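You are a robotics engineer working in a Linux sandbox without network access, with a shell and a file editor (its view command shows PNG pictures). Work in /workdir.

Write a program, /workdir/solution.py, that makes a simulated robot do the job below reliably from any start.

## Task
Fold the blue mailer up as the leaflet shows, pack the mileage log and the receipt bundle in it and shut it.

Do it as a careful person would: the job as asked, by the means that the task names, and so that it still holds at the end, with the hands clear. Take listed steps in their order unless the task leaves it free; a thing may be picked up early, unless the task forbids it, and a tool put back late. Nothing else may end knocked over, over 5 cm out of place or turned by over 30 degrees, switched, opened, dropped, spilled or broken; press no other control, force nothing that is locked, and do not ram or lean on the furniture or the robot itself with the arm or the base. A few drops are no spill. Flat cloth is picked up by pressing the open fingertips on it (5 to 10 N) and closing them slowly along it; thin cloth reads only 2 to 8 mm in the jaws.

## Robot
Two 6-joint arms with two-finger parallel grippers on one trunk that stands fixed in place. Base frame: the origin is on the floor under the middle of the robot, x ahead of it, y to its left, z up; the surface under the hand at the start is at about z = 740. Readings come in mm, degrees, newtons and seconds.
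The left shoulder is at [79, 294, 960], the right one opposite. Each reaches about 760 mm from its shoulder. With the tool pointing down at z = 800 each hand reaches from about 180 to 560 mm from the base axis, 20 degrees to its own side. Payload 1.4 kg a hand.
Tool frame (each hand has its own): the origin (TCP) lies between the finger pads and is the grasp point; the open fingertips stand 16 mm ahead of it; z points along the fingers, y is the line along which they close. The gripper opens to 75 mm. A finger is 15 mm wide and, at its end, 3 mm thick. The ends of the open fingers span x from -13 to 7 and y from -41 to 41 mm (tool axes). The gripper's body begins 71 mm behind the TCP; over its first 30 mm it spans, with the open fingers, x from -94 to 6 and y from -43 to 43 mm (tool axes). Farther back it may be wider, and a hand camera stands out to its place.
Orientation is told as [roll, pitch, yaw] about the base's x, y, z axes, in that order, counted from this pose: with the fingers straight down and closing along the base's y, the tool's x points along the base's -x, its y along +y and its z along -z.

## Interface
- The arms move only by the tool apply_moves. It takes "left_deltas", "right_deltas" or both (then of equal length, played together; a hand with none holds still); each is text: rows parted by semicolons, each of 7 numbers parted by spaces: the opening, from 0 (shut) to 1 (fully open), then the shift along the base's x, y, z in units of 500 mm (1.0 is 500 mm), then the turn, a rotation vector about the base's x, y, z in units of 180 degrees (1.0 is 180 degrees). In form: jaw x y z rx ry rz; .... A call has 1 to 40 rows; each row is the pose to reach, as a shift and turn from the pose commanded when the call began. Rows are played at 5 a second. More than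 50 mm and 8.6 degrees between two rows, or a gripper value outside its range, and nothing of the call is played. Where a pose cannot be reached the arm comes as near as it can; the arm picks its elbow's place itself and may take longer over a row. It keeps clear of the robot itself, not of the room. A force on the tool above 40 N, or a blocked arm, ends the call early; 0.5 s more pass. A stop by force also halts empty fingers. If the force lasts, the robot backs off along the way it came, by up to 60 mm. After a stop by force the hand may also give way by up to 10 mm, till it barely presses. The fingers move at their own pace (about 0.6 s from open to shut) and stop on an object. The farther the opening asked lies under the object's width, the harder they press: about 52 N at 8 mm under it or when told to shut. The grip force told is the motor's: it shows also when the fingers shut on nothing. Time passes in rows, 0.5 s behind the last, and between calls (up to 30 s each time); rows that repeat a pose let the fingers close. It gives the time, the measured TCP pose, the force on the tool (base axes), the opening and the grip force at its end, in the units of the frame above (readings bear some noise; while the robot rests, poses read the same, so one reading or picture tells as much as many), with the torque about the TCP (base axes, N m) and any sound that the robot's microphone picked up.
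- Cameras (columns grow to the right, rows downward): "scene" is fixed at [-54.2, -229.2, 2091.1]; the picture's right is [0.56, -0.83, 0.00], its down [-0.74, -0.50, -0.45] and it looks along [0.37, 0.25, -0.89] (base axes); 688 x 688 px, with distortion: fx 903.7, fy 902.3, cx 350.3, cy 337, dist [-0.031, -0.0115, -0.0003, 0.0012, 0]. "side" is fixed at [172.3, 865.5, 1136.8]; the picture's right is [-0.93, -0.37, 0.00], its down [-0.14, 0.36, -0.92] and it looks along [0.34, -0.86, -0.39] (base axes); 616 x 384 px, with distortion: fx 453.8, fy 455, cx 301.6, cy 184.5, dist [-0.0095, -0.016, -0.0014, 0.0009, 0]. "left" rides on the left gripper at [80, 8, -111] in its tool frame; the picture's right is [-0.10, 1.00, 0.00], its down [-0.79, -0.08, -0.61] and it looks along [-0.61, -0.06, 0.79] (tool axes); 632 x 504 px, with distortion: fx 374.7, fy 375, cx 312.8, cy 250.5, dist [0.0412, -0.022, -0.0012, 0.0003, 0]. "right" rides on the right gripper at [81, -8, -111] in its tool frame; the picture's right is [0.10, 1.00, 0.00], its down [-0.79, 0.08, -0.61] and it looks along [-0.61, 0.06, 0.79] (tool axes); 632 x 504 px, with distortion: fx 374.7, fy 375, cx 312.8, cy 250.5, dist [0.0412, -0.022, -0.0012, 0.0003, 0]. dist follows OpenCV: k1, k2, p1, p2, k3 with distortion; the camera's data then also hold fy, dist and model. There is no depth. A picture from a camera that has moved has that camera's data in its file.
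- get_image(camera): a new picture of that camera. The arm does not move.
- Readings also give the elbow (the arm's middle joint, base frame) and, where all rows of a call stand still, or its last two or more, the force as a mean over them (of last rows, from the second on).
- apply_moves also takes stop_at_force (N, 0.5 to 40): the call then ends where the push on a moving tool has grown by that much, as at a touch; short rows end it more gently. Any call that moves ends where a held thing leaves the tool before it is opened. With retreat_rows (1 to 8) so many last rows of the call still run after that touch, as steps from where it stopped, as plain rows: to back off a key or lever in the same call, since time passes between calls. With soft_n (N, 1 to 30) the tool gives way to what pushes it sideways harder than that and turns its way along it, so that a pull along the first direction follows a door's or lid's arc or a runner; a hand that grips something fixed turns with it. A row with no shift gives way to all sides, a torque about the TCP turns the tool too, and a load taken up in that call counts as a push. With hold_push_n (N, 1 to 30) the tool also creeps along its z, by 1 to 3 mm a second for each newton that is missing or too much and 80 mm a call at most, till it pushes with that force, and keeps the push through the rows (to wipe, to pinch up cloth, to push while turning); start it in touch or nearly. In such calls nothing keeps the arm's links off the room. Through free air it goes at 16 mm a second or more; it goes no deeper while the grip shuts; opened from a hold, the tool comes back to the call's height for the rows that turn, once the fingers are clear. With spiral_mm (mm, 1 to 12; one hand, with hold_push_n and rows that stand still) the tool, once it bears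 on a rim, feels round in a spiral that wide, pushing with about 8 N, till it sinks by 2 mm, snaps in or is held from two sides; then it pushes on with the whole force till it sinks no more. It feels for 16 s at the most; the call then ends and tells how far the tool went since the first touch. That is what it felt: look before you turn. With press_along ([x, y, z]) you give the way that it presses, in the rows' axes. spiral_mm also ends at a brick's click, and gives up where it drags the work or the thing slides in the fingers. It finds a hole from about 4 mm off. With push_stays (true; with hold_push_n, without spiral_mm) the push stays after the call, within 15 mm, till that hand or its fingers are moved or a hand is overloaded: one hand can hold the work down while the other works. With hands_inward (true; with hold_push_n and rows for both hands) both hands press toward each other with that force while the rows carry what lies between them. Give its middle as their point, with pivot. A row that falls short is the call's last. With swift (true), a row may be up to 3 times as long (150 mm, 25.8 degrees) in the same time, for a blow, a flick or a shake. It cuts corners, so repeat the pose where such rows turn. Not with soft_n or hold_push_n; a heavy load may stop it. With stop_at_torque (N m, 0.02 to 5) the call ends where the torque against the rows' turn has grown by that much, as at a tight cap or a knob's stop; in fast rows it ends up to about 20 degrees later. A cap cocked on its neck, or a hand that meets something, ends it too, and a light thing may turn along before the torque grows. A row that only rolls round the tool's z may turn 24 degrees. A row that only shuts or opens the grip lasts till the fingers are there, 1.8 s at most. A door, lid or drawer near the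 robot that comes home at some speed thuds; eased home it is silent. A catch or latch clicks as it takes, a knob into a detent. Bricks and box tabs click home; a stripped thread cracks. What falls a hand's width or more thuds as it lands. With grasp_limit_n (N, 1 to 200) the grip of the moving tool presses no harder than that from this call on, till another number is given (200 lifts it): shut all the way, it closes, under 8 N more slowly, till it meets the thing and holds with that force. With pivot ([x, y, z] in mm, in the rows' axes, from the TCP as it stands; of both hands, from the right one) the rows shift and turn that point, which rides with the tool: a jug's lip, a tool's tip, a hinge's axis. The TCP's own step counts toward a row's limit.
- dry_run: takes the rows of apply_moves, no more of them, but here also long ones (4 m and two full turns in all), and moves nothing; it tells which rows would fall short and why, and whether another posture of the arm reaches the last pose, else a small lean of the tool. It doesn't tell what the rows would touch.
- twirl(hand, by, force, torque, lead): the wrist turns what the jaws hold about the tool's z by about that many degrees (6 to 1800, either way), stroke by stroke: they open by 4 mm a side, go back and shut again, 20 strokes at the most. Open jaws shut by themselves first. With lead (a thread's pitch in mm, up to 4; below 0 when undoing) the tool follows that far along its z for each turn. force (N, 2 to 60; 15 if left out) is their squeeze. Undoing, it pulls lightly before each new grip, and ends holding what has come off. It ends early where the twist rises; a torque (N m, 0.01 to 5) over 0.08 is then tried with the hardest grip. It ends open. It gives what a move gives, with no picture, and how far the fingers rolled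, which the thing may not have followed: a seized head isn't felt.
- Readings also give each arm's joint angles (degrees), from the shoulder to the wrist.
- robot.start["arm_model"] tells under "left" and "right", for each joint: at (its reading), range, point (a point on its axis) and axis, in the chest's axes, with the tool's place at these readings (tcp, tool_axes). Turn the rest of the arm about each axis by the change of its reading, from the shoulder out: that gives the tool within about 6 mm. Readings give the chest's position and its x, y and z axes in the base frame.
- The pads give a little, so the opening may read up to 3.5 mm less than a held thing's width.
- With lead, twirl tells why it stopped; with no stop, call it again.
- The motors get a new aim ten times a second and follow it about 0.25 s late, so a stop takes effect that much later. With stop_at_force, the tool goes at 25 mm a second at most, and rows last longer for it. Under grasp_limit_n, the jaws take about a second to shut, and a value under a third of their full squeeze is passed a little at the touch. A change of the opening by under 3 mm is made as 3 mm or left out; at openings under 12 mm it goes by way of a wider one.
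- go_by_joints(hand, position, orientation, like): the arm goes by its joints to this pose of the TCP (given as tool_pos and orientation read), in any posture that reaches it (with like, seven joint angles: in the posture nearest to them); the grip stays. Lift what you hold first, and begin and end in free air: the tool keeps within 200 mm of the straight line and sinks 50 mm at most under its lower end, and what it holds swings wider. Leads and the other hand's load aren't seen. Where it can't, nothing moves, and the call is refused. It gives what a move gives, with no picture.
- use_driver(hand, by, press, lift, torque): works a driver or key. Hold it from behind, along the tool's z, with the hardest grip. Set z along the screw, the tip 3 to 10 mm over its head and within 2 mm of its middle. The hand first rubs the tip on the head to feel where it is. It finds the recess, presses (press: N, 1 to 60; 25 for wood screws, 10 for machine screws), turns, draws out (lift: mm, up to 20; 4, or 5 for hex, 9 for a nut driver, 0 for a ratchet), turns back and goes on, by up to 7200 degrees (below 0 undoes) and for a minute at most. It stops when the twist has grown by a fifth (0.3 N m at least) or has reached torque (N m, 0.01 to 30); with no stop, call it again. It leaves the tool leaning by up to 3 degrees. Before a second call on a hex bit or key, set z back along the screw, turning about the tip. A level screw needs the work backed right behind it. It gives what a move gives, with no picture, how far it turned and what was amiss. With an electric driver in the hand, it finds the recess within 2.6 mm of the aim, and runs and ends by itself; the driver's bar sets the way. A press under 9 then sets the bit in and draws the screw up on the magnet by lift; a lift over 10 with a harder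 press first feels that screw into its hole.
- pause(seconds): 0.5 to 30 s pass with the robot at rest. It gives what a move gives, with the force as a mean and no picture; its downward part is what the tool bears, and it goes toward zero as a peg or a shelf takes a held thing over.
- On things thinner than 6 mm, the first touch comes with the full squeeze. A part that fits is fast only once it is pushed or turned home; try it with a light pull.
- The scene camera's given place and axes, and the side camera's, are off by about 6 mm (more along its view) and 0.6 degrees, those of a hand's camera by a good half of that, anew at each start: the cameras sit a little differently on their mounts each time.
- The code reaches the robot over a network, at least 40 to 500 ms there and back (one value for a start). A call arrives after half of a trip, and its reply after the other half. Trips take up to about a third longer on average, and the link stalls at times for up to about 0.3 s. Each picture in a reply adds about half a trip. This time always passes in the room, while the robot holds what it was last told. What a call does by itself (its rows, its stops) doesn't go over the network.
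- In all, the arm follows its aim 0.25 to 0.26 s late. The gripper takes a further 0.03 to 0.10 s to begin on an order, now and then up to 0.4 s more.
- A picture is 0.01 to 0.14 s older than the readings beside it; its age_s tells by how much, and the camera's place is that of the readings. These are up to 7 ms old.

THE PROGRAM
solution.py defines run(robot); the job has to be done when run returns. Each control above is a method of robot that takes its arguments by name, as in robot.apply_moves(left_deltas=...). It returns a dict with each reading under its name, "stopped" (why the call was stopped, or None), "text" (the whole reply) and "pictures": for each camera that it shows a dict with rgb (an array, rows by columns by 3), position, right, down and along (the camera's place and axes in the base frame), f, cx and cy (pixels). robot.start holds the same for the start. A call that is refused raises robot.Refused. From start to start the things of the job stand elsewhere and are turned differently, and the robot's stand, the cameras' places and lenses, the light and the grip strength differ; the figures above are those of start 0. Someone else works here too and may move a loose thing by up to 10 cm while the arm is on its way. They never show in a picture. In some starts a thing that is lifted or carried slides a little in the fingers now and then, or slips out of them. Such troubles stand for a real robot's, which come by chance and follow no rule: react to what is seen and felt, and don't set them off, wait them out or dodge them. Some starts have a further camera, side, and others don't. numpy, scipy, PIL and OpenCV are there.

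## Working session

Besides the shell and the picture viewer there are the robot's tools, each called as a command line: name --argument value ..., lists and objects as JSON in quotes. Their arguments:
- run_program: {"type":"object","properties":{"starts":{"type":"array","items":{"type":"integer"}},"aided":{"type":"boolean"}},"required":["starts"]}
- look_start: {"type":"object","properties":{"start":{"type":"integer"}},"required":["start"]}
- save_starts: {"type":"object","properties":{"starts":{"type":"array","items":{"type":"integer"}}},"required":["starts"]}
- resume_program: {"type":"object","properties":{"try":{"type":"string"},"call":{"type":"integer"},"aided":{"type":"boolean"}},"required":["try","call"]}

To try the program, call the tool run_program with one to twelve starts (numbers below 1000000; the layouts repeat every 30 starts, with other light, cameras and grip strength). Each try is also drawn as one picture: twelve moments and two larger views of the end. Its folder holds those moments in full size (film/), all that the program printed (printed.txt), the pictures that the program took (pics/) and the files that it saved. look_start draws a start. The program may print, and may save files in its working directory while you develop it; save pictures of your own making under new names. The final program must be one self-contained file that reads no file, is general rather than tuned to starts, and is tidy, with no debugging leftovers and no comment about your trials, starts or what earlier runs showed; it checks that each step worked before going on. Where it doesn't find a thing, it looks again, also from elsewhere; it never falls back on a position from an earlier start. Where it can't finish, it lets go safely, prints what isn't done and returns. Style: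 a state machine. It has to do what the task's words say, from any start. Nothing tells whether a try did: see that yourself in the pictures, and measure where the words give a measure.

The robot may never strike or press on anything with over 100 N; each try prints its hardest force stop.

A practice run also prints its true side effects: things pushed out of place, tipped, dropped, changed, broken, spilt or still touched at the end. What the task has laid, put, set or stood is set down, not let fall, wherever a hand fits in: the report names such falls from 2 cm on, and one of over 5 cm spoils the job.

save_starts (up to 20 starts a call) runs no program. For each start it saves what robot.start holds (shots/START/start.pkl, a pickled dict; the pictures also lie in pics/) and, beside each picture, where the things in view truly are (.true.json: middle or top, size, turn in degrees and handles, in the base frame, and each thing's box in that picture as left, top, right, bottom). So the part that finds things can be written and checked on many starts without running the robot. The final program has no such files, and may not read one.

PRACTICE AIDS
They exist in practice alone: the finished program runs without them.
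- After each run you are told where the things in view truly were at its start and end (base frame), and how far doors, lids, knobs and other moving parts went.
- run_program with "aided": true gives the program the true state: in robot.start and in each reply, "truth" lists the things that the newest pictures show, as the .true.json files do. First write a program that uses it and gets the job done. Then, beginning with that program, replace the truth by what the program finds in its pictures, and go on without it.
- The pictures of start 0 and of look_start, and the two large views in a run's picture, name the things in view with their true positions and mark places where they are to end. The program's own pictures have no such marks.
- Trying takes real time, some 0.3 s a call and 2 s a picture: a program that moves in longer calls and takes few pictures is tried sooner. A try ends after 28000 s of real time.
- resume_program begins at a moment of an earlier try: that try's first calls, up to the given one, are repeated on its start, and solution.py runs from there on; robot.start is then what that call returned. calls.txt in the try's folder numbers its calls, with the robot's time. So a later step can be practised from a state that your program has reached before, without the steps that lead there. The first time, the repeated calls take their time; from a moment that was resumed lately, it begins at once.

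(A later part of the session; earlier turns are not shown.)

```bash
cd /workdir; cat src/e_steps.py
```

```text
# ---------------------------------------------------------------- the job

SLOT_Y = 76.3
SETTING_TIME = 5  # seconds for which a crease is held, so that it keeps its fold
DEEP = -26.0  # how far onto the base the fingertips reach from the front wall's edge


# How a hand leans at an ear at three fold angles, and where it pushes: how far up the wall and how far out.
EAR_PUSHES = {
    ('left', 'back'): ({-36: (52, 125, 230), 60: (56, 139, 205), 155: (64, 143, 195)}, (28, 33)),
    ('left', 'front'): ({0: (47, 103, 120), 60: (43, 107, 124), 155: (49, 85, 83)}, (-26, 31)),
    ('right', 'back'): ({-36: (67, -86, 1), 60: (46, -105, -53), 155: (44, -129, -85)}, (27, 32)),
    ('right', 'front'): ({0: (33, -70, -84), 60: (42, -87, -94), 155: (40, -89, -84)}, (-27, 32))}
HANDOVER = frame(rot(EZ * 55) @ rot(EY * 5), [345, 115, 950])
ALOFT = frame(rot(EZ * 86) @ rot(EY * -5) @ rot(EX * 62), [395, 25, 1155])


def front_wall_pose(angle):
    """Where the front wall is held while the base is turned up against it by this angle."""
    s = angle / 135
    return frame(rot(EZ * (44 + 22 * s)) @ rot(EY * (30 - 8 * s)) @ rot(EX * (33 + 16 * s)), [425, 40, 975])


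def folded(name, angle):
    return unfolded({name: angle})[name]


class Job(Rig):
    def find_mailer(self):
        self.move(step=40, turn=8, **{hand: [self.parked(hand)._replace(width=FULL_WIDTH)] for hand in HANDS})
        picture = self.picture('scene')
        pose, fit = find_blank(picture, self.belief.camera(picture), (100, 600), (-300, 500), np.arange(-60, 61, 3))
        self.belief.lay_mailer(10, 3, pose)
        self.belief.see_mailer(picture, 8)
        behind = grid((-40, 560), (0, 280))
        self.room = np.c_[self.card()[:, 0].max() + 10 + 0.65 * behind[:, 1], behind + [0, TABLE]]

    def calibrate(self):
        base = self.belief.mailer()
        over = flat(np.clip(base[0, 3], 300, 360), base[1, 3], heading(base[:3, 0]) / 2)
        for hand, s in SIDE.items():
            for place, z, x in (((10, s * 20, 170), (0, -s * 0.15, -1), (-0.3, s, 0)),
                                ((30, s * 70, 110), (0.1, -s * 0.1, -1), (-1, s * 0.3, 0)),
                                ((-10, s * 30, 90), (0, -s * 0.5, -1), (0, s, 0))):
                self.go_any(hand, [Way(over @ aim(np.add(place, [0, s * 60 * k, 0]), np.add(z, [0.4 * k, -s * k, 0]), x=x))
                                   for k in (0, 0.2, 0.4, 0.6, 0.8)])
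                picture = self.picture(hand)
                self.belief.see_fingertips(picture)
                self.belief.see_mailer(picture, 45)
            self.park(hand)

    def tip_on_mailer(self, hand, point=TIP):
        return put(inv(self.belief.mailer()) @ self.tool(hand), point)

    def take_by_slot(self):
        """Puts the left fingertips into a tab's slot and spreads them."""
        leans = [lean(tilt, 0, 180) for tilt in (10, 13, 16, 19, 22)]
        R = next((R for R in leans if hand_gap(self.at([0, SLOT_Y, -5], R).pose, 0, TRUNK) > 25), leans[-1])
        self.go('left', self.at([0, SLOT_Y, 28], R, 0))
        self.belief.lay_mailer(2, 1)
        self.look('left')

        def tap(y):
            way = self.at([-1, y, CARD + 1.3], R, 0)
            self.move(step=6, hold=1, left=[raised(way, 7), way, pressing(way, -5 * EZ)])
            return self.tip_on_mailer('left')

        level = tap(68)[2]
        for y in (0, 2, -2, 4, -4, 1, -1, 3):
            if tap(77.3 + y)[2] < level - 1.6:
                break
        else:
            raise Trouble('the fingertips do not find the slot')
        self.move(hold=3, left=[self.goal['left']._replace(width=12)])
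        self.carry_with('left')

    def lift_blank(self):
        """Draws the blank out from under the trunk with its far end raised, clear of the leaflet."""
        start, near = self.belief.mailer(), self.card()[:, 0].min()
        out = max(0, 188 - near)
        tilt = 9 + out / 9

        def tipped(angle, ahead, height):
            return frame(p=[ahead, 0, height]) @ about([near, 0, TABLE], -angle * EY) @ start

        self.carry(tipped(0, 0, 6), tipped(tilt / 2, out / 4, 16), tipped(tilt, out, 20), step=8)
        self.carry(tipped(tilt, out, 60), tipped(5, 205 - near, 150), HANDOVER, step=15, turn=4)

    def pinch_base(self):
        self.belief.loosen(Belief.PLACE, [2, 2, 2, 2, 2, 1])
        self.look('left')
        R = aim([0, 0, 0], EX, x=-EY)[:3, :3]
        self.go('right', self.at([-125, 0, 1.5], R, 50))
        self.move(right=[self.at([-50, 0, 1.5], R, 24), self.at([DEEP, 0, 1.5], R, 24)], step=8, hold=1)
        self.move(right=[self.goal['right']._replace(width=0)], hold=4)
        self.carry_with('right')

    def leave_slot(self):
        """The fingertips are wedged in the slot: rocking pries them out."""
        way = self.goal['left']
        for angle in (16, 24, 32, 40):
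            self.move(step=6, hold=1, left=[raised(way._replace(pose=way.pose @ about(TIP, EX * angle)), angle / 2.4)])
            if self.width('left') > 5:
                return self.move(left=[drawn_back(self.goal['left'], 30)])
        raise Trouble('the fingertips stay in the slot')

    def pinch_strip(self, hand):
        s = SIDE[hand]
        R = aim([0, 0, 0], -s * EY, x=-EX)[:3, :3]
        self.go(hand, self.at([-15, s * 230, CARD / 2], R, 50))
        self.move(step=10, hold=1, **{hand: [self.at([-15, s * 185, CARD / 2], R, 50),
                                             self.at([-15, s * 135, CARD / 2], R, 26)]})
        self.grip(hand, 0)

    def grip(self, hand, width):
        self.move(hold=3, **{hand: [self.goal[hand]._replace(width=width)]})

    def pinch_front_wall(self):
        self.carry_with('left')
        self.grip('right', 16)
        R = aim([0, 0, 0], [cos(30), sin(30), 0], x=-EY)[:3, :3]
        self.move(step=8, hold=1, right=[self.at([-WALL_X - 16, -48, CARD / 2], R)])
        self.grip('right', 0)
        self.carry_with('right', 'front wall')

    def turn_front_wall(self, angles, strip):
        self.move(step=12, turn=5, right=[Way(front_wall_pose(a) @ inv(self.held)) for a in angles],
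                  left=[Way(front_wall_pose(a) @ inv(folded('front wall', a)) @ strip) for a in angles])
        self.belief.expect('front wall', angles[-1], 4)

    def held_at(self, place, front=90):
        """The way of the hand that carries the mailer, with the base at a place."""
        return Way(place @ unfolded({'front wall': front})[self.belief.root] @ inv(self.held))

    def press_down(self):
        """The hand that has put the mailer on the table keeps it there."""
        way = self.goal[self.holder]
        if self.holder == 'left':
            self.grip('left', 16)
            self.grip('left', 0)
        self.move(hold=1, **{self.holder: [pressing(way, -8 * EZ)]})
        self.belief.expect('front wall', 89, 1.5)
        self.belief.lay_mailer(4, 2)
        self.holder = None

    def ear_way(self, hand, wall, angle, gap=0):
        leans, (up, out) = EAR_PUSHES[hand, wall]
        spot = [up + math.copysign(WALL_X, up), SIDE[hand] * (EAR_Y + out)]
        return self.against(f'{hand} {wall} ear', angle, spot, lean(*blend(leans, angle)), gap)

    def fold_ear(self, hand, wall, most):
        name = f'{hand} {wall} ear'
        self.go(hand, drawn_back(self.ear_way(hand, wall, self.belief.angle(name), 10), 35))
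        self.look(hand)
        start = self.belief.angle(name)
        self.move(step=8, **{hand: [self.ear_way(hand, wall, start, 10)]
                             + [self.ear_way(hand, wall, a) for a in np.linspace(start, most, 11)]})
        self.wait(SETTING_TIME)
        self.move(step=8, **{hand: [self.ear_way(hand, wall, 120), raised(self.ear_way(hand, wall, 85), 5),
                                    raised(self.ear_way(hand, wall, 85), 50)]})
        self.belief.expect(name, 92, 5)

    def strip_way(self, hand, place, outer=0, y=133, width=0):
        s = SIDE[hand]
        grip = aim([-16, s * y, CARD / 2], [sin(20), -s * cos(20), 0], x=-EX)
        return Way(place @ folded(hand + ' outer wall', outer) @ grip, width)

    def raise_strip(self, hand, up, place):
        """The other hand lifts the mailer to offer the strip, which is pinched and stood up as it is put back."""
        other = OTHER[hand]
        self.move(hold=1, **{other: [self.goal[other]._replace(loads=())]})
        self.carry_with(other, 'front wall' if hand == 'left' else 'base')
        start = self.belief.mailer()
        self.move(hold=1, **{other: [self.held_at(frame(p=15 * EZ) @ start, 80), self.held_at(frame(p=70 * EZ) @ start, 58),
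                                     self.held_at(up, 45)]})
        if hand == 'left':
            self.belief.expect('front wall', 47, 8)
        self.belief.loosen(Belief.PLACE, [4, 4, 4, 2, 2, 2])
        self.look('scene')
        self.go(hand, self.strip_way(hand, self.belief.mailer(), y=225, width=50))
        self.look(hand)
        here = self.belief.mailer()
        self.move(step=10, hold=1, **{hand: [self.strip_way(hand, here, y=190, width=50), self.strip_way(hand, here, width=24)]})
        self.grip(hand, 0)
        stages = [(between(here, place, 0.3), 55, 25), (frame(p=30 * EZ) @ place, 70, 55), (place, 78, 75), (place, 90, 88)]
        self.move(step=10, **{other: [self.held_at(pose, front) for pose, front, _ in stages],
                              hand: [self.strip_way(hand, pose, outer) for pose, _, outer in stages]})
        self.grip(hand, 30)
        self.move(step=15, **{hand: [drawn_back(self.goal[hand], 80)]})
        self.press_down()
        self.belief.expect(hand + ' outer wall', 40, 6)

    def right_back_wall(self):
        """Pushes the lid's left wing forward, so that the back wall stays nearly upright."""
        def way(angle, gap=0):
            return self.against('left lid wing', 0, [155, 98], lean(45, 95, 185), gap, {'back wall': angle})

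        start = self.belief.angle('back wall')
        self.go('left', drawn_back(way(start, 12), 45))
        self.move(step=10, hold=1, left=[way(start, 12)] + [way(a) for a in np.linspace(start, 100, 4)])
        self.move(step=15, left=[drawn_back(self.goal['left'], 60)])
        self.belief.expect('back wall', 89, 3)

    def behind_lid(self, angle, gap=0):
        """The right hand's open fingers astride the lid's edge, the rear one pushing the back wall to an angle."""
        R = aim([0, 0, 0], [-cos(61), sin(61), sin(3)], y=EZ)[:3, :3]
        lid = self.belief.mailer() @ unfolded({'back wall': angle})['lid']
        return Way(lid @ frame(R, [124, -71, -gap] - R @ pad(-1, 40)), 40)

    def roll_way(self, hand, outer, curl, width=None):
        """One fingertip curls the inner wall over while the other keeps the outer wall up."""
        s, top = SIDE[hand], min(92, max(curl / 2, curl - 12))
        poses = unfolded({hand + ' outer wall': outer, hand + ' wall top': top, hand + ' inner wall': curl - top})
        inner, wall = poses[hand + ' inner wall'], poses[hand + ' outer wall']
        upper = put(inner, [-16, s * (INNER_Y + 34), 0])
        lower = put(wall, [-16, s * (OUTER_Y + np.interp(curl, [110, 180], [42, 22])), 0])
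        across = lower - upper
        slope = min(45, max(0, math.degrees(math.atan2(-across[2], s * across[1]))))
        width = norm(across) if width is None else width
        way = self.at(upper, lean(slope, s * 90, 180) @ rot(EY * -27), width, pad(-s, width))
        push = np.interp(curl, [0, 25, 90, 150], [1.2, 3.5, 3.5, 2]) * (inner[:3, 2] * [0, curl < 90, 1])
        return pressing(way, self.belief.mailer()[:3, :3] @ push)

    def astride(self, hand, height, width, tilt=27):
        """The fingers astride a side wall."""
        return self.at([-16 - 0.6 * (27 - tilt) + 0.3 * max(0, 25 - height), SIDE[hand] * EAR_Y, height], lean(tilt, 180, 180), width)

    def roll_strip(self, hand):
        s, turned = SIDE[hand], self.belief.mailer()[:3, :3]
        start = self.roll_way(hand, self.belief.angle(hand + ' outer wall'), 0, 30)
        self.go(hand, shifted(start, turned @ [0, s * 35, 25]))
        self.move(step=8, turn=4, hold=1, **{hand: [shifted(start, turned @ [0, s * 20, -10]), start,
                                                    self.roll_way(hand, 65, 10, 30), self.roll_way(hand, 88, 25, 45)]
                                             + [self.roll_way(hand, 90, curl) for curl in (50, 75, 90, 105, 115)]})
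        self.wait(SETTING_TIME)

    def close_strip(self, hand):
        self.move(step=8, turn=4, **{hand: [self.roll_way(hand, 90, curl) for curl in (135, 150)] + [self.astride(hand, 34, 24)]})

    def seat_tab(self, hand):
        """The jaws stroke down the wall, closer each time, till the tab drops into its slot."""
        clicks = self.clicks
        for width in (10.6, 10, 9.4, 10.3, 9.7, 9):
            self.move(**{hand: [self.goal[hand]._replace(width=15, loads=()), self.astride(hand, 36, 15)]})
            self.move(hold=2, **{hand: [self.astride(hand, 36, width)]})
            self.move(step=3, hold=1, **{hand: [thrusting(self.astride(hand, height, width), 8) for height in (33, 14)]})
            if self.clicks > clicks:
                break

    def press_wall_top(self, hand):
        s = SIDE[hand]
        self.grip(hand, 16)
        top = self.at([-24, s * 78, 58], lean(17, 180, 180 + s * 28), 0)
        self.move(**{hand: [self.astride(hand, 45, 26), self.astride(hand, 74, 26), raised(top, 16)]}, hold=2)
        self.move(step=6, hold=2, **{hand: [top, thrusting(top, 16)]})
        self.move(**{hand: [top, raised(top, 16)]})
        for name in (' outer wall', ' wall top', ' inner wall', ' front ear', ' back ear'):
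            self.belief.expect(hand + name, 90, 1)

    def hold_side(self, hand):
        self.move(hold=1, **{hand: [self.astride(hand, 76, 34, 19)]})
        self.move(hold=1, **{hand: [self.astride(hand, 25, 34, 19)]})
        self.grip(hand, 0)
        self.carry_with(hand, 'base')

    def round_back_crease(self, place, angle, gap=0):
        """One fingertip folds the back wall while the other comes to lie under the base, till the jaws squeeze both."""
        along, inward = fold_axes('back wall', angle)
        slope = np.interp(angle, [0, 110], [47, 12])
        upper = [WALL_X, 20, CARD / 2] + 44 * along - (CARD / 2 + gap) * inward
        width = (upper[2] + np.interp(angle, [0, 90, 125, 138], [25, 14, 10, 0])) / cos(slope)
        push = place[:3, :3] @ inward * np.interp(angle, [0, 15, 130, 145], [0, 6, 6, 3]) * (gap == 0)
        pose = place @ aim(upper, [-cos(slope), 0, sin(slope)], x=-EY, at=pad(1, width))
        return (Way(pose, width, [(push, pad(1, width))]),
                self.goal['right']._replace(loads=[(-push, put(self.held, upper))]))

    def turn_back_wall(self, place, angles, gap=0):
        """Returns the place to aim at next, which makes up for how far the arms gave way."""
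        left, right = zip(*[self.round_back_crease(place, angle, gap) for angle in angles])
        self.move(left=left, right=right, step=12, turn=6, hold=1)
        lag = put(self.belief.mailer() @ inv(place) @ left[-1].pose, TIP) - put(self.tool('left'), TIP)
        return frame(p=0.7 * lag) @ place

    def wait(self, seconds):
        self.reading = self.listen(self.robot.pause(seconds=seconds))

    def fold_back_wall(self):
        self.park('left')
        self.carry(ALOFT, step=15, turn=4)
        self.belief.loosen(Belief.PLACE, [3, 3, 3, 2, 2, 2])
        self.look('scene')
        self.go('left', drawn_back(self.round_back_crease(self.belief.mailer(), 0, 14)[0], 45))
        self.look('left')
        place = start = self.belief.mailer()
        self.turn_back_wall(place, (0,), 14)
        for angles in ((0, 15, 30), (45, 60), (75, 90), (105, 115), (130,), (138,), (148,)):
            place = self.turn_back_wall(place, angles)
        for _ in range(2):
            lever = WALL_X - self.tip_on_mailer('left', pad(1, self.width('left')))[0]
            self.grip('left', 2 + lever * 0.5)
        self.wait(SETTING_TIME)
        self.turn_back_wall(place, (140, 125), 1)
        self.turn_back_wall(start, (110, 95, 85), 8)
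        self.belief.expect('back wall', 90, 5)
        for hand in HANDS:
            self.belief.expect(hand + ' back ear', -28, 8)
        self.move(left=[drawn_back(self.goal['left'], 70)])

    def fold_front_wall(self):
        self.park('left')
        self.carry(front_wall_pose(0), step=15, turn=4)
        self.belief.loosen(Belief.PLACE, [3, 3, 3, 2, 2, 2])
        self.look('scene')
        self.pinch_strip('left')
        self.pinch_front_wall()
        strip = inv(self.belief.mailer()) @ self.goal['left'].pose
        self.turn_front_wall((10, 30, 50, 70, 90, 105, 118), strip)
        self.wait(SETTING_TIME)
        self.turn_front_wall((100, 80, 62), strip)
        self.belief.expect('back wall', 78, 6)
        self.grip('left', 30)
        self.move(step=15, left=[drawn_back(self.goal['left'], 90)])
        self.park('left')

    def set_down(self):
        place = flat(360, 165, 0)
        self.move(step=15, turn=4, right=[self.held_at(frame(p=height * EZ) @ place, front)
                                          for height, front in ((130, 62), (55, 62), (10, 78), (0, 90))])
        self.press_down()
        self.look('scene')
```

```bash
cd /workdir; cat solution.py; echo ------; cat dev/exp.py; echo -----; cat dev/exp_right.py; echo ------; cat dev/dv.py; echo -----; cat dev/fake.py; echo ----; cat dev/mk.py dev/allfake.sh lg; echo ----; cat dev/clear.py dev/design.py dev/o7.py dev/sheet.py
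```

```text
import sys; sys.path.insert(0,'/workdir/dev')
import exp
def run(robot):
    import io, contextlib, traceback
    with open('log.txt','w') as f, contextlib.redirect_stdout(f):
        try: exp.run(robot)
        except Exception: print(traceback.format_exc()[-700:])
------
from dv import *
def run(robot):
    g=Dev.load(robot,'069','left'); b=g.belief; h='left'
    def st(t,c='side'): g.peek(c); g.say(t,h)
    g.move(hold=1,left=[g.astride(h,76,34)]); g.move(hold=1,left=[g.astride(h,34,34)]); g.seat_tab(h); st('seated'); g.press_wall_top(h); st('pressed')
    if not g.clicks and not FAKE: return
    w=g.wait; g.wait=lambda t:(st('wait','scene'),w(t))
    g.hold_side('left'); g.grip('right',24); g.move(right=[drawn_back(g.goal['right'],70)]); g.park('right'); st('R off'); print('sync',g.read_pose('right')[:3,3],g.told['right'].pose[:3,3],apart(g.read_pose('right'),g.told['right'].pose)); h='right'
    here=b.mailer(); place=flat(363,254,-21)
    g.move(left=[g.held_at(frame(p=8*EZ)@here),g.held_at(frame(p=8*EZ)@place),g.held_at(place)]); g.press_down(); g.look('scene'); g.save('moved')
    g.fold_ear(h,'back',148); st('back ear','scene'); g.fold_ear(h,'front',148); st('front ear','scene'); g.park(h); g.save('ears')
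    g.raise_strip(h,flat(360,190,-8,TABLE+60)@about(np.array([0,80,0.]),EX*-20),flat(365,150,0)); g.look(h); g.save('raised')
    g.roll_strip(h); g.save('rolled'); g.close_strip(h); st('shut','scene')
    g.seat_tab(h); st('seated','scene')
    g.press_wall_top(h); g.snap('pressed','scene'); g.save('pressed')
    g.park('right'); g.grip('left',30); g.move(left=[raised(g.goal['left'],70)]); g.park('left'); g.look('scene'); g.snap('free','side'); g.save('free')
-----
from dv import *
def run(robot):
    g=Dev.load(robot,'069','left'); b=g.belief; h='left'
    def st(t,c='side'): g.peek(c); g.say(t,h)
    g.move(hold=1,left=[g.astride(h,76,34)]); g.move(hold=1,left=[g.astride(h,34,34)]); g.seat_tab(h); st('seated'); g.press_wall_top(h); st('pressed')
    if not g.clicks and not FAKE: return
    w=g.wait; g.wait=lambda t:(st('wait','scene'),w(t))
    g.hold_side('left'); g.grip('right',24); g.move(right=[drawn_back(g.goal['right'],70)]); g.park('right'); st('R off'); h='right'
    here=b.mailer(); place=flat(363,254,-21)
    g.move(left=[g.held_at(frame(p=8*EZ)@here),g.held_at(frame(p=8*EZ)@place),g.held_at(place)]); g.press_down(); g.look('scene'); g.save('moved')
    g.fold_ear(h,'back',148); st('back ear','scene'); g.fold_ear(h,'front',148); st('front ear','scene'); g.park(h); g.save('ears')
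    g.raise_strip(h,flat(360,190,-8,TABLE+60)@about(np.array([0,80,0.]),EX*-20),flat(365,150,0)); g.look(h); g.save('raised')
    g.roll_strip(h); g.save('rolled'); g.close_strip(h); st('shut','scene')
    g.seat_tab(h); st('seated','scene')
    g.press_wall_top(h); g.snap('pressed','scene'); g.save('pressed')
    g.park('right'); g.grip('left',30); g.move(left=[raised(g.goal['left'],70)]); g.park('left'); g.look('scene'); g.snap('free','side'); g.save('free')
------
from core import *
import pickle,os,time,glob
np.set_printoptions(precision=1,suppress=True,linewidth=200)
FAKE=False
def short(n): return ''.join(w[0] for w in n.split())
class Spy:
    """logs truth and odd texts"""
    def __init__(s,robot): s.calls=0; s.robot=robot; s.Refused=robot.Refused; s.start=robot.start; s.truth={}; s.fresh=[]; s.take(robot.start,True)
    def take(s,r,quiet=False):
        if r.get('truth'):
            s.fresh=[t['name'].replace('blue mailer ','') for t in r['truth']]; s.truth.update(zip(s.fresh,r['truth']))
        if 'left_tool_pos' in r:
            s.r=r; extra=[l[:150] for l in r['text'].split('\n') if l and not l.startswith(('t:','left_','right_','chest','left joints','right joints'))]
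            if extra and not quiet: print('   >>',r['t'],extra)
        elif 'heard' in str(r.get('text')): print('   >> (pic)',[l for l in r['text'].split('\n') if 'heard' in l])
        return r
    def __getattr__(s,n):
        f=getattr(s.robot,n)
        def call(**k):
            s.calls+=1; return s.take(f(**k))
        return call
    def angles(s):
        m=s.truth.get('blue mailer')
        if not m: return ''
        return f"box {m['centre']} {m['yaw']+90:.0f} tilt {m['tilt']} "+' '.join(f"{short(n)}={s.truth[n]['now']:.0f}" for n in CREASES if n in s.fresh and abs(s.truth[n]['now'])>.9)
class Dev(Job):
    def __init__(s,robot):
        s.n=0; s.spy=Spy(robot); super().__init__(s.spy)
    def dump(s,data,cam,tag,**more):
        s.n+=1
        pickle.dump(dict(data,cam=cam,tag=tag,read={k:v for k,v in s.reading.items() if k not in('pictures','truth','text')},truth=dict(s.spy.truth),fresh=s.spy.fresh,x=s.belief.x.copy(),cov=s.belief.cov.copy(),anchor=s.belief.anchor.copy(),root=s.belief.root,**more),open(f'snap_{s.n:03d}_{cam}.pkl','wb'))
    def picture(s,camera,tag=''):
        pic=super().picture(camera)
        s.dump(dict(rgb=pic.rgb,position=pic.pose[:3,3],right=pic.pose[:3,0],down=pic.pose[:3,1],along=pic.pose[:3,2],f=pic.focal[0],fy=pic.focal[1],cx=pic.centre[0],cy=pic.centre[1],dist=pic.dist),camera,tag,hidden=np.packbits(pic.hidden),joints=pic.joints,mount=pic.mount,width=pic.width,own=True); return pic
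    def look(s,camera,*a,**k):
        d,m=super().look(camera,*a,**k); B=s.belief.mailer()
        print(f"  look {s.n} {camera} {m.sum():.0f}/{d.sum():.0f} at {put(B,[0,0,1.5])} {heading(B[:3,0]):.0f} tilt {np.degrees(np.arccos(min(1,B[2,2]))):.0f}",' '.join(f'{short(n)}={a:.0f}' for n,a in s.belief.angles().items() if abs(a)>2),'| TRUE',s.spy.angles()); return d,m
    def snap(s,tag,*cams):
        for c in cams or('side',): s.dump(s.spy.get_image(camera=c)['pictures'][c],c,tag)
        print(f"[{tag}] t={s.reading['t']:.0f}",s.spy.angles())
    def peek(s,cam='side'): s.listen(s.spy.get_image(camera=cam))
    def say(s,tag,*hands,at=TIP):
        o=''; B=s.belief.mailer()
        for h in hands: o+=f" | {h[0].upper()} tip {put(inv(B)@s.tool(h),at)} F {B[:3,:3].T@np.array(s.reading.get(h+'_mean force',s.reading[h+'_ft_force']))} w {s.width(h)}"
        print(f' {tag}',s.spy.angles(),o)
    def trust(s):
        for n in CREASES:
            if n in s.spy.truth: s.belief.expect(n,s.spy.truth[n]['now'],1)
    def save(s,tag):
        d={k:v for k,v in s.__dict__.items() if k not in('robot','spy') and not callable(v)}; d['reading']={k:v for k,v in s.reading.items() if k!='pictures'}
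        pickle.dump((d,s.spy.calls,s.spy.truth),open(f'state_{tag}.pkl','wb')); print('CP',tag,'call',s.spy.calls,'t',s.reading['t'])
    @classmethod
    def load(cls,robot,run,tag):
        s=cls.__new__(cls); s.robot=s.spy=Spy(robot)
        d,s.spy.calls,s.spy.truth=pickle.load(open(glob.glob(f'/workdir/runs/{run}*/state_{tag}.pkl')[0],'rb')); s.__dict__.update(d); s.__dict__.setdefault('clicks',0)
        if 'told_joints' in d: s.told={h:Order(d['told'][h],d['told_width'][h],d['told_joints'][h]) for h in HANDS}; del s.told_joints, s.told_width; s.astray=set()
        return s
-----
"""kinematic dry run of exp.run: python3 fake.py [start]"""
import dv,os,sys,core,numpy as np,pickle,time
from core import *
import clear
N=int(sys.argv[1]) if len(sys.argv)>1 else 27
class Fake:
    class Refused(Exception): pass
    def pause(s,**k): return s.start
    go_by_joints=pause
    start=pickle.load(open(f'/workdir/shots/{N}/start.pkl','rb'))
import json
TR={t['name']:t for f in __import__('glob').glob(f'/workdir/shots/{N}/pics/*.true.json') for t in json.load(open(f))['things']}
import inspect
def STEP(): return [f.function for f in inspect.stack(0) if f.filename.endswith('core.py')][-1]
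def play(s,rows):
    for h in rows[0]:
        prev=s.told[h].pose; part=[r[h] for r in rows]
        for pose,w,q in part:
            d=apart(prev,pose); prev=pose
            if d[0]>49 or d[1]>8.5: print('BIG ROW',d)
            if clear.margin(h,q)<2: print('LIMIT',STEP(),h)
            if hand_gap(pose,w,TRUNK)<20: print('TRUNK',STEP(),h)
            X=put(pose,hand_points(round(w)))
            if h==s.holder:
                C=put(pose@s.held@inv(unfolded(s.belief.angles())[s.belief.root]),card_points(s.belief.angles())); X=np.vstack([X,C])
                if clear.beamgap(C)<14: print('CARD-BEAM',STEP(),round(clear.beamgap(C)))
            X=X[X[:,1]>-40]
            if len(X) and len(s.room):
                d=(s.room[:,0].min()+.65*(X[:,2]-TABLE)-X[:,0]).min()*.84
                if d<5: print('LEAFLET',STEP(),h,round(d/5)*5)
        if os.environ.get('VERB') and STEP() in os.environ['VERB'].split(','):
            for pose,w,q in part[::2]+part[-1:]: print('    ',STEP(),h[0],q.round().astype(int),clear.show('',inv(s.belief.mailer())@s.belief.tool(h,q),w,s.belief.angles(),8))
        s.told[h]=part[-1]
    if s.holder: s.belief.put_root(s.tool(s.holder)@s.held)
    s.reading['t']+=len(part)*.2+.8; return len(rows),None
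def rep(s,tag,*a,**k):
    B=inv(s.belief.mailer()); o=f'{tag} t={s.reading["t"]:.0f}'
    for h in HANDS:
        w=s.goal[h]
        if norm((B@w.pose)[:3,3])<260: o+=f"  {h[0].upper()} {put(B@w.pose,TIP)} q{s.told[h].joints.round().astype(int)}"+clear.show('',B@w.pose,w.width,s.belief.angles(),5)
    print(o,'gap %.0f'%clear.handgap(*s.told['left'][:2],*s.told['right'][:2]))
D=dv.Dev; D.play=play; D.snap=D.say=rep; D.peek=D.save=D.trust=lambda *a,**k:None; D.picture=lambda *a,**k:None
D.look=lambda *a,**k:(np.ones(len(NAMES))*20,np.ones(len(NAMES))*20)
D.tool=lambda s,h:s.goal[h].pose if hasattr(s,'goal') else s.read_pose(h); D.joints=lambda s,h:s.told[h].joints if hasattr(s,'told') else Rig.joints(s,h)
D.width=lambda s,h:max(2.,s.told[h].width) if hasattr(s,'told') else 75
D.tip_on_mailer=lambda s,h,point=TIP:put(inv(s.belief.mailer())@s.tool(h),point)-[0,0,3*(abs(put(inv(s.belief.mailer())@s.tool(h),TIP)[1])>74)]
Belief.see_mailer=lambda *a,**k:(np.ones(len(NAMES)),np.ones(len(NAMES))); Belief.see_fingertips=lambda *a:None; Belief.camera=lambda *a:None
m=TR['blue mailer']; core.find_blank=lambda *a:(flat(*m['centre'][:2],m['yaw']+90),1)
dv.FAKE=True
import exp; exp.FAKE=True; t=time.time(); exp.run(Fake()); print('cpu',round(time.time()-t,1))
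----
import glob
src=''.join(open(f).read() for f in sorted(glob.glob('/workdir/src/[a-z]_*.py')))
open('/workdir/dev/core.py','w').write(src)
#!/bin/bash
one(){ echo "$1: $(python3 fake.py $1 2>&1 | grep -v '^  \|^Traceback\|^cpu' | uniq | tail -${T:-4} | cut -c1-130 | tr '\n' '|')"; }
export -f one; echo ${@:-$(seq 0 29)} | tr ' ' '\n' | xargs -P2 -I{} bash -c 'one {}' | sort -n
#!/bin/bash
n=$(ls -d /workdir/runs/* | tail -1 | sed 's/.*runs\///; s/_.*//'); n=${1:-$n}
for d in /workdir/runs/${n}_*; do echo $d; grep -v '^CP' $d/log.txt | cut -c1-${W:-210}; done
----
from core import *
from scipy.spatial import ConvexHull
import pickle,functools
np.set_printoptions(precision=1,suppress=True,linewidth=200)
def short(n): return ''.join(w[0] for w in n.split())
def card_samples(step=5):
    g=np.stack(np.meshgrid(np.arange(-102,242,step),np.arange(-200,201,step)),-1).reshape(-1,2).astype(float)
    k=panel_at(g); P=np.c_[g[k!=255],np.full((k!=255).sum(),1.5)]
    return np.r_[k[k!=255],EDGE_PANEL],np.vstack([P,EDGE_PLACE])
CK,CP=card_samples()
def card(angles):
    po=unfolded(angles); S=np.array([po[n] for n in NAMES])[CK]
    return np.einsum('nij,nj->ni',S[:,:3,:3],CP)+S[:,:3,3]
@functools.cache
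def planes(w): return [np.unique(ConvexHull(h).equations.round(4),axis=0) for h in hand_hulls(w)]
def gaps(pose,w,angles):
    P=put(inv(pose),card(angles)); D=np.array([(P@e[:,:3].T+e[:,3]).max(1) for e in planes(round(w))])-1.5
    out={n:(D[:,CK==k].min(),'ffbmc'[D[:,CK==k].min(1).argmin()]) for k,n in enumerate(NAMES)}

    return out
def show(tag,pose,w,angles,lim=12):
    g=gaps(pose,w,angles); return f"{tag}: "+' '.join(f"{short(n)}={d:.0f}{c}" for n,(d,c) in g.items() if d<lim)
S=pickle.load(open('/workdir/shots/27/start.pkl','rb')); chest=np.array(S['chest position']).round()
ARMS={h:Arm(S['arm_model'][h],chest) for h in HANDS}
def ik(h,pose,q=None):
    a=ARMS[h]
    if q is None: q=a.solve(aim([300,SIDE[h]*200,900],-EZ,x=-EX),a.at)[0]
    q,e=a.solve(pose,q); return q,e
def box(x,y,yaw): return frame(rot(EZ*yaw),[x,y,TABLE])
def draw(items,angles,size=330):
    """items: list of (pose,w)"""
    tiles=[]
    for R in (np.array([[0,-1,0],[-1,0,0]]),np.array([[1,0,0],[0,0,-1]]),np.array([[0,-1,0],[0,0,-1]])):
        im=np.full((size,size,3),255,np.uint8); k=size/460; o=np.array([size/2,size*.6 if R[1,0] else size*.85])
        f=lambda P:(P@R.T*k+o).astype(np.int32)
        po=unfolded(angles)
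        for n in NAMES: cv2.polylines(im,[f(put(po[n],np.c_[PANELS[n].outline,0*PANELS[n].outline[:,0]+1.5]))],True,(200,80,0),1,cv2.LINE_AA)
        for (pose,w),c in zip(items,((0,0,200),(0,130,0),(0,0,0))):
            for h in hand_hulls(w): cv2.polylines(im,[cv2.convexHull(f(put(pose,h)))],True,c,1,cv2.LINE_AA)
        tiles.append(im)
    return np.hstack(tiles)
def lean(tilt,az,cam):
    """tool leaning by tilt toward azimuth az (0 = +X, 90 = +Y), camera toward azimuth cam"""
    return rot(tilt*np.array([-sin(az),cos(az),0]))@aim([0,0,0],-EZ,x=[cos(cam),sin(cam),0])[:3,:3]
def at(p,R,a=TIP): return frame(R,np.array(p,float)-R@a)

def hull_points(w,step=12):
    out=[]
    for h in hand_hulls(w):
        c=ConvexHull(h)
        for t in c.simplices:
            for i,j in((0,1),(1,2),(2,0)):
                a,b=h[t[i]],h[t[j]]; n=max(1,int(norm(b-a)/step)); out+=[a+(b-a)*k/n for k in range(n+1)]
    return np.unique(np.round(out),axis=0)
hull_points=functools.cache(hull_points)
def handgap(A,wa,B,wb):
    g=1e9
    for (P,w),(Q,v) in(((A,wa),(B,wb)),((B,wb),(A,wa))):
        X=put(inv(Q)@P,hull_points(round(w))); g=min(g,min((X@e[:,:3].T+e[:,3]).max(1).min() for e in planes(round(v))))
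    return g
def beamgap(P):
    d=np.c_[P[:,0]-160,np.abs(P[:,2]-820)-30]; return np.where((d>0).all(1),norm(d,axis=1),d.max(1)).min()
def margin(h,q): l=ARMS[h].limits; return np.minimum(q-l[:,0],l[:,1]-q).min()
def ikbest(h,pose):
    a=ARMS[h]; best=None
    for cam in(180,100,260):
        q0=a.solve(aim([300,SIDE[h]*200,900],-EZ,x=[cos(cam),sin(cam),0]),a.at)[0]; q,e=a.solve(pose,q0)
        if best is None or e<best[1]-.01: best=(q,e)
        if e<.1: break
    return best
def report(tag,B,angles,lim=15,**hands):
    """hands: name=(pose in the box frame, width)"""
    o=f'{tag}'
    for h,(P,w) in hands.items():
        q,e=ikbest(h,B@P); bg=beamgap(put(B@P,hull_points(round(w))))
        o+=f" |{h[0].upper()} q{q.round().astype(int)}"+(f' ERR{e:.0f}' if e>.5 else '')+(f' beam{bg:.0f}' if bg<30 else '')+show('',P,w,angles,lim).replace('T=','t=')
    if len(hands)==2: o+=f" |gap {handgap(*hands['left'],*hands['right']):.0f}"
    C=put(B,card(angles)); print(o+f" |card x{C[:,0].min():.0f}..{C[:,0].max():.0f} z{C[:,2].min():.0f}")
from clear import *
from scipy.optimize import minimize
FP=finger_points(0)
def against(name,angle,spot,R,angles):
    A={**angles,name:angle}; panel=unfolded(A)[name]
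    pose=frame(R,put(panel,[*spot,0])-R@TIP); P=put(inv(panel)@pose,FP); P=P[(panel_at(P)==NAMES.index(name))&(P[:,2]<30)]
    first=P[P[:,2].argmax()]
    return frame(p=-panel[:3,2]*first[2])@pose,(first-PANELS[name].hinge)@PANELS[name].out,A
def terms(hand,pose,w,A,B,other=None,skip=(),q0=None,floor=0):
    t={}
    P=put(inv(pose),card(A)); D=np.array([(P@e[:,:3].T+e[:,3]).max(1) for e in planes(round(w))])-1.5
    for k,n in enumerate(NAMES):
        d=D[:,CK==k]; t[short(n)+str(k)]=(d[2:] if n in skip else d).min()
    W=put(B@pose,hand_points(round(w))); t['table']=W[:,2].min()-TABLE-floor; t['trunk']=beamgap(W)-32; V=W[W[:,1]>-40]; t['leaf']=((480+.65*(V[:,2]-TABLE)-V[:,0]).min(initial=99))*.84
    t['tray']=np.maximum(W[:,1]+35,W[:,2]-TABLE-30).min()
    q,e=ik(hand,B@pose,q0); t['lim']=margin(hand,q)*2-6-e*5
    if other is not None: t['hand']=handgap(pose,w,*other)-24
    return t,q
def score(T,cap=14): return sum(max(0,cap-v)**2 for t in T for v in t.values())
def showT(t,lim=14): return ' '.join(f'{k}={v:.0f}' for k,v in t.items() if v<lim)
def search(f,x0,sig,n=400,seed=0):
    r=np.random.default_rng(seed); x=np.array(x0,float); b=f(x)
    for i in range(n):
        y=x+r.normal(size=len(x))*sig*(r.random(len(x))<.5)*(1-i/n*.8); v=f(y)
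        if v<b: x,b=y,v
    return x,b
from design import *
import sys
hand='right'; s=-1
LOCK={'left '+n:90 for n in('front ear','back ear','outer wall','wall top','inner wall')}
other=(at([-20.8,79.9,25],lean(19,180,180)),9)
def ev(x,pr=False,wall='back'):
    name=f'{hand} {wall} ear'; A0={'front wall':88,'back wall':88.5,**LOCK}
    if wall=='front': A0[hand+' back ear']=92
    a0=-36 if wall=='back' else 0; KEY=[a0,60,155]
    B=box(*x[11:14])
    T=[];q=None
    def P(a):
        L=[np.interp(a,KEY,x[i:9:3]) for i in range(3)]
        return against(name,a,[(WALL_X+x[9])*(-1 if wall=='front' else 1),s*(EAR_Y+x[10])],lean(*L),A0)
    seq=[(a0,10,35,0),(a0,10,0,0)]+[(a,0,0,0) for a in np.linspace(a0,155,8)]+[(85,0,0,25),(85,0,0,50)]
    for a,gap,back,up in seq:
        pose,lever,A=P(a); n=unfolded(A)[name][:3,2]
        pose=frame(p=-gap*n-back*pose[:3,2]+up*EZ)@pose
        if q is None: q=ikbest(hand,B@pose)[0]
        t,q=terms(hand,pose,0,A,B,other,skip=(name,),q0=q)
        for k in t:
            if k[:2] in('bw','fw') and a>120: t[k]+=6
        t['flare']=14-.6*abs(lever-x[10]); t['lever']=(lever-14)*1.0; t['tip']=(44-x[10])*1.1; t['high']=(41-x[9]); T.append(t)
        if pr: print('  ',round(a),showT(t,12),q.round(),round(lever))
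    ql,e=ikbest('left',B@other[0]); W=put(B@other[0],hand_points(9)); C=put(B,card(A0)); V=C[C[:,1]>-40]
    t={'Llim':margin('left',ql)*2-6-5*e,'Ltrunk':beamgap(W)-28,'cleaf':((480+.65*(V[:,2]-TABLE)-V[:,0]).min())*.84-10,'ctray':C[:,1].min()+10}; T+=[t]*4
    if pr: print('  ',showT(t,99),ql.round())
    return score(T)+.002*((x[0:3]-x[3:6])**2+(x[3:6]-x[6:9])**2).sum()
if __name__=='__main__':
    x0=np.r_[60,-112,-25,52,-110,-54,48,-127,-80,28,32,360,200,float(sys.argv[1])]
    x,b=search(ev,x0,np.array([4,7,10]*3+[2,1.5,8,12,5]),900); print(x.round().astype(int).tolist(),round(b)); ev(x,True)
import sys,glob,pickle,cv2,numpy as np,os
def sheet(run,cams=None,sel=None,cols=3,w=632,out='/workdir/pics/v.png',crop=True):
    sys.path.insert(0,'/workdir/dev'); from lib import camT,proj,ap,inv
    ims=[]
    for f in sorted(glob.glob(run+'/snap_*.pkl')):
        n=int(os.path.basename(f).split('_')[1]); 
        if sel and not(sel[0]<=n<=sel[1]): continue
        p=pickle.load(open(f,'rb'))
        if cams and p['cam'] not in cams: continue
        im=np.ascontiguousarray(p['rgb'][...,::-1]); h=int(w*.8)
        if p['cam'] in('left','right'): im=cv2.resize(im[::-1,::-1],(w,h),interpolation=cv2.INTER_AREA)
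        else:
            c=np.array(p['truth']['blue mailer']['centre'])+[0,0,40] if 'blue mailer' in p['truth'] else np.array([320,130,780.])
            Pc=ap(inv(camT(p)),c); u=proj(p,Pc); half=230*p['f']/Pc[2]; k=w/2/half
            im=cv2.warpAffine(im,np.array([[k,0,w/2-k*u[0]],[0,k,h/2-k*u[1]]]),(w,h),flags=cv2.INTER_CUBIC)
        im=np.ascontiguousarray(im)
        im=(255*(im/255.)**.8).astype(np.uint8)
        cv2.putText(im,f"{n} {p['cam']} {p['tag']}",(4,18),0,.55,(0,0,0),3);cv2.putText(im,f"{n} {p['cam']} {p['tag']}",(4,18),0,.55,(0,255,255),1)
        ims.append(im)
    while len(ims)%cols: ims.append(ims[0]*0)
    cv2.imwrite(out,np.vstack([np.hstack(ims[i:i+cols]) for i in range(0,len(ims),cols)]))
if __name__=='__main__':
    import argparse; a=argparse.ArgumentParser(); a.add_argument('-r',default=None); a.add_argument('-c',default=''); a.add_argument('-s',type=int,nargs=2); a.add_argument('-n',type=int,default=3); a.add_argument('-w',type=int,default=500)
    a=a.parse_args(); run=sorted(glob.glob('/workdir/runs/'+(a.r or '')+'*'))[-1]; print(run)
    sheet(run,a.c.split(',') if a.c else None,a.s,a.n,a.w)
```

View /workdir/start0/pics/000_scene.png

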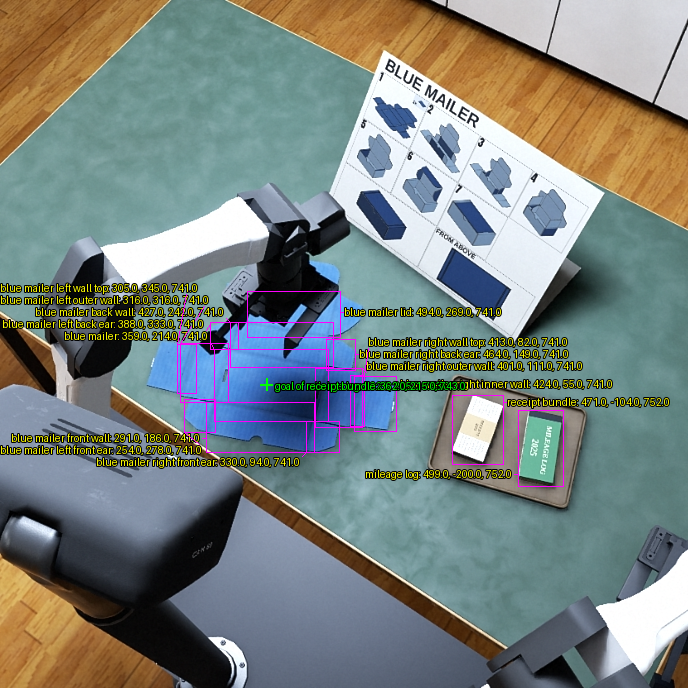

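```bash
cd /workdir; ls runs/077_start27 runs/077_start27/pics runs/077_start27/film | head -80; cat shots/27/pics/000_scene.true.json | head -120
```

```text
runs/077_start27:
calls.txt
film
film.png
log.txt
pics
printed.txt
snap_019_scene.pkl
snap_020_right.pkl
snap_021_right.pkl
snap_022_scene.pkl
snap_023_right.pkl
snap_024_right.pkl
snap_025_scene.pkl
snap_026_scene.pkl
snap_027_side.pkl
solution.py
state_ears.pkl
state_free.pkl
state_moved.pkl
state_pressed.pkl
state_raised.pkl
state_rolled.pkl

runs/077_start27/film:
00_290s.png
01_308s.png
02_331s.png
03_345s.png
04_363s.png
05_372s.png
06_404s.png
07_419s.png
08_450s.png
09_458s.png
10_482s.png
11_482s.png

runs/077_start27/pics:
140_side.json
140_side.png
146_side.json
146_side.png
152_side.json
152_side.png
159_side.json
159_side.png
165_scene.json
165_scene.png
167_right.json
167_right.png
169_scene.json
169_scene.png
172_scene.json
172_scene.png
174_right.json
174_right.png
176_scene.json
176_scene.png
179_scene.json
179_scene.png
183_scene.json
183_scene.png
185_right.json
185_right.png
195_right.json
195_right.png
198_scene.json
198_scene.png
201_scene.json
201_scene.png
217_scene.json
217_scene.png
222_scene.json
222_scene.png
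229_scene.json
229_scene.png
230_side.json
230_side.png
{"time_s": 0.0, "things": [{"name": "blue mailer", "centre": [377.0, 93.0, 741.0], "size": [166.0, 93.0, 3.0], "yaw": -98.0, "tilt": 0, "foot_top_z": [740.0, 743.0], "box": [405, 321, 466, 414]}, {"name": "mileage log", "centre": [536.0, -284.0, 752.0], "size": [112.0, 52.0, 16.0], "yaw": -127.0, "tilt": 0, "foot_top_z": [744.0, 760.0], "box": [275, 128, 332, 200]}, {"name": "blue mailer inside", "top": [381.0, 93.0, 743.0], "size": [122.0, 66.0], "yaw": -98.0}, {"name": "receipt bundle", "centre": [461.0, -219.0, 752.0], "size": [100.0, 50.0, 16.0], "yaw": -136.0, "tilt": 0, "foot_top_z": [744.0, 760.0], "box": [325, 160, 382, 225]}, {"name": "blue mailer front wall", "centre": [304.0, 103.0, 741.0], "moves": "turns", "axis": [0.13, 0.99, 0.0], "pivot": [331.0, 99.0, 741.0], "now": 0.0, "shut_open": [90.0, 0.0], "box": [464, 366, 499, 410]}, {"name": "blue mailer right front ear", "centre": [292.0, 4.0, 741.0], "handles": [[294.0, -11.0, 741.0]], "moves": "turns", "axis": [-0.99, 0.13, 0.0], "pivot": [293.0, 24.0, 741.0], "now": -0.0, "shut_open": [90.0, 0.0]}, {"name": "blue mailer right outer wall", "centre": [362.0, -17.0, 741.0], "moves": "turns", "axis": [-0.99, 0.13, 0.0], "pivot": [366.0, 11.0, 741.0], "now": -0.0, "shut_open": [90.0, 0.0]}, {"name": "blue mailer left front ear", "centre": [319.0, 202.0, 741.0], "handles": [[324.0, 216.0, 741.0]], "moves": "turns", "axis": [0.99, -0.13, 0.0], "pivot": [314.0, 182.0, 741.0], "now": -0.0, "shut_open": [90.0, 0.0], "box": [468, 408, 498, 435]}, {"name": "blue mailer back wall", "centre": [451.0, 83.0, 741.0], "moves": "turns", "axis": [-0.13, -0.99, 0.0], "pivot": [423.0, 87.0, 741.0], "now": -0.0, "shut_open": [90.0, 0.0], "box": [371, 317, 410, 414]}, {"name":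 "blue mailer left outer wall", "centre": [392.0, 203.0, 741.0], "moves": "turns", "axis": [0.99, -0.13, 0.0], "pivot": [388.0, 176.0, 741.0], "now": -0.0, "shut_open": [90.0, 0.0], "box": [410, 411, 469, 448]}, {"name": "blue mailer right wall top", "centre": [358.0, -47.0, 741.0], "moves": "turns", "axis": [-0.99, 0.13, 0.0], "pivot": [359.0, -44.0, 741.0], "now": -0.0, "shut_open": [90.0, 0.0], "box": [404, 276, 456, 281]}, {"name": "blue mailer right back ear", "centre": [436.0, -15.0, 741.0], "handles": [[430.0, -29.0, 741.0]], "moves": "turns", "axis": [-0.99, 0.13, 0.0], "pivot": [441.0, 4.0, 741.0], "now": 0.0, "shut_open": [90.0, 0.0], "box": [373, 292, 399, 318]}, {"name": "blue mailer left wall top", "centre": [396.0, 234.0, 741.0], "moves": "turns", "axis": [0.99, -0.13, 0.0], "pivot": [396.0, 230.0, 741.0], "now": -0.0, "shut_open": [90.0, 0.0], "box": [413, 445, 467, 451]}, {"name": "blue mailer right inner wall", "centre": [354.0, -77.0, 741.0], "handles": [[352.0, -96.0, 741.0]], "moves": "turns", "axis": [-0.99, 0.13, 0.0], "pivot": [358.0, -51.0, 741.0], "now": -0.0, "shut_open": [90.0, 0.0], "box": [404, 245, 456, 279]}, {"name": "blue mailer left back ear", "centre": [462.0, 183.0, 741.0], "handles": [[461.0, 197.0, 741.0]], "moves": "turns", "axis": [0.99, -0.13, 0.0], "pivot": [462.0, 162.0, 741.0], "now": 0.0, "shut_open": [90.0, 0.0], "box": [378, 411, 409, 438]}, {"name": "blue mailer left inner wall", "centre": [400.0, 264.0, 741.0], "handles": [[403.0, 283.0, 741.0]], "moves": "turns", "axis": [0.99, -0.13, 0.0], "pivot": [397.0, 237.0, 741.0], "now": -0.0, "shut_open": [90.0, 0.0], "box": [414, 449, 467, 485]}]}
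```

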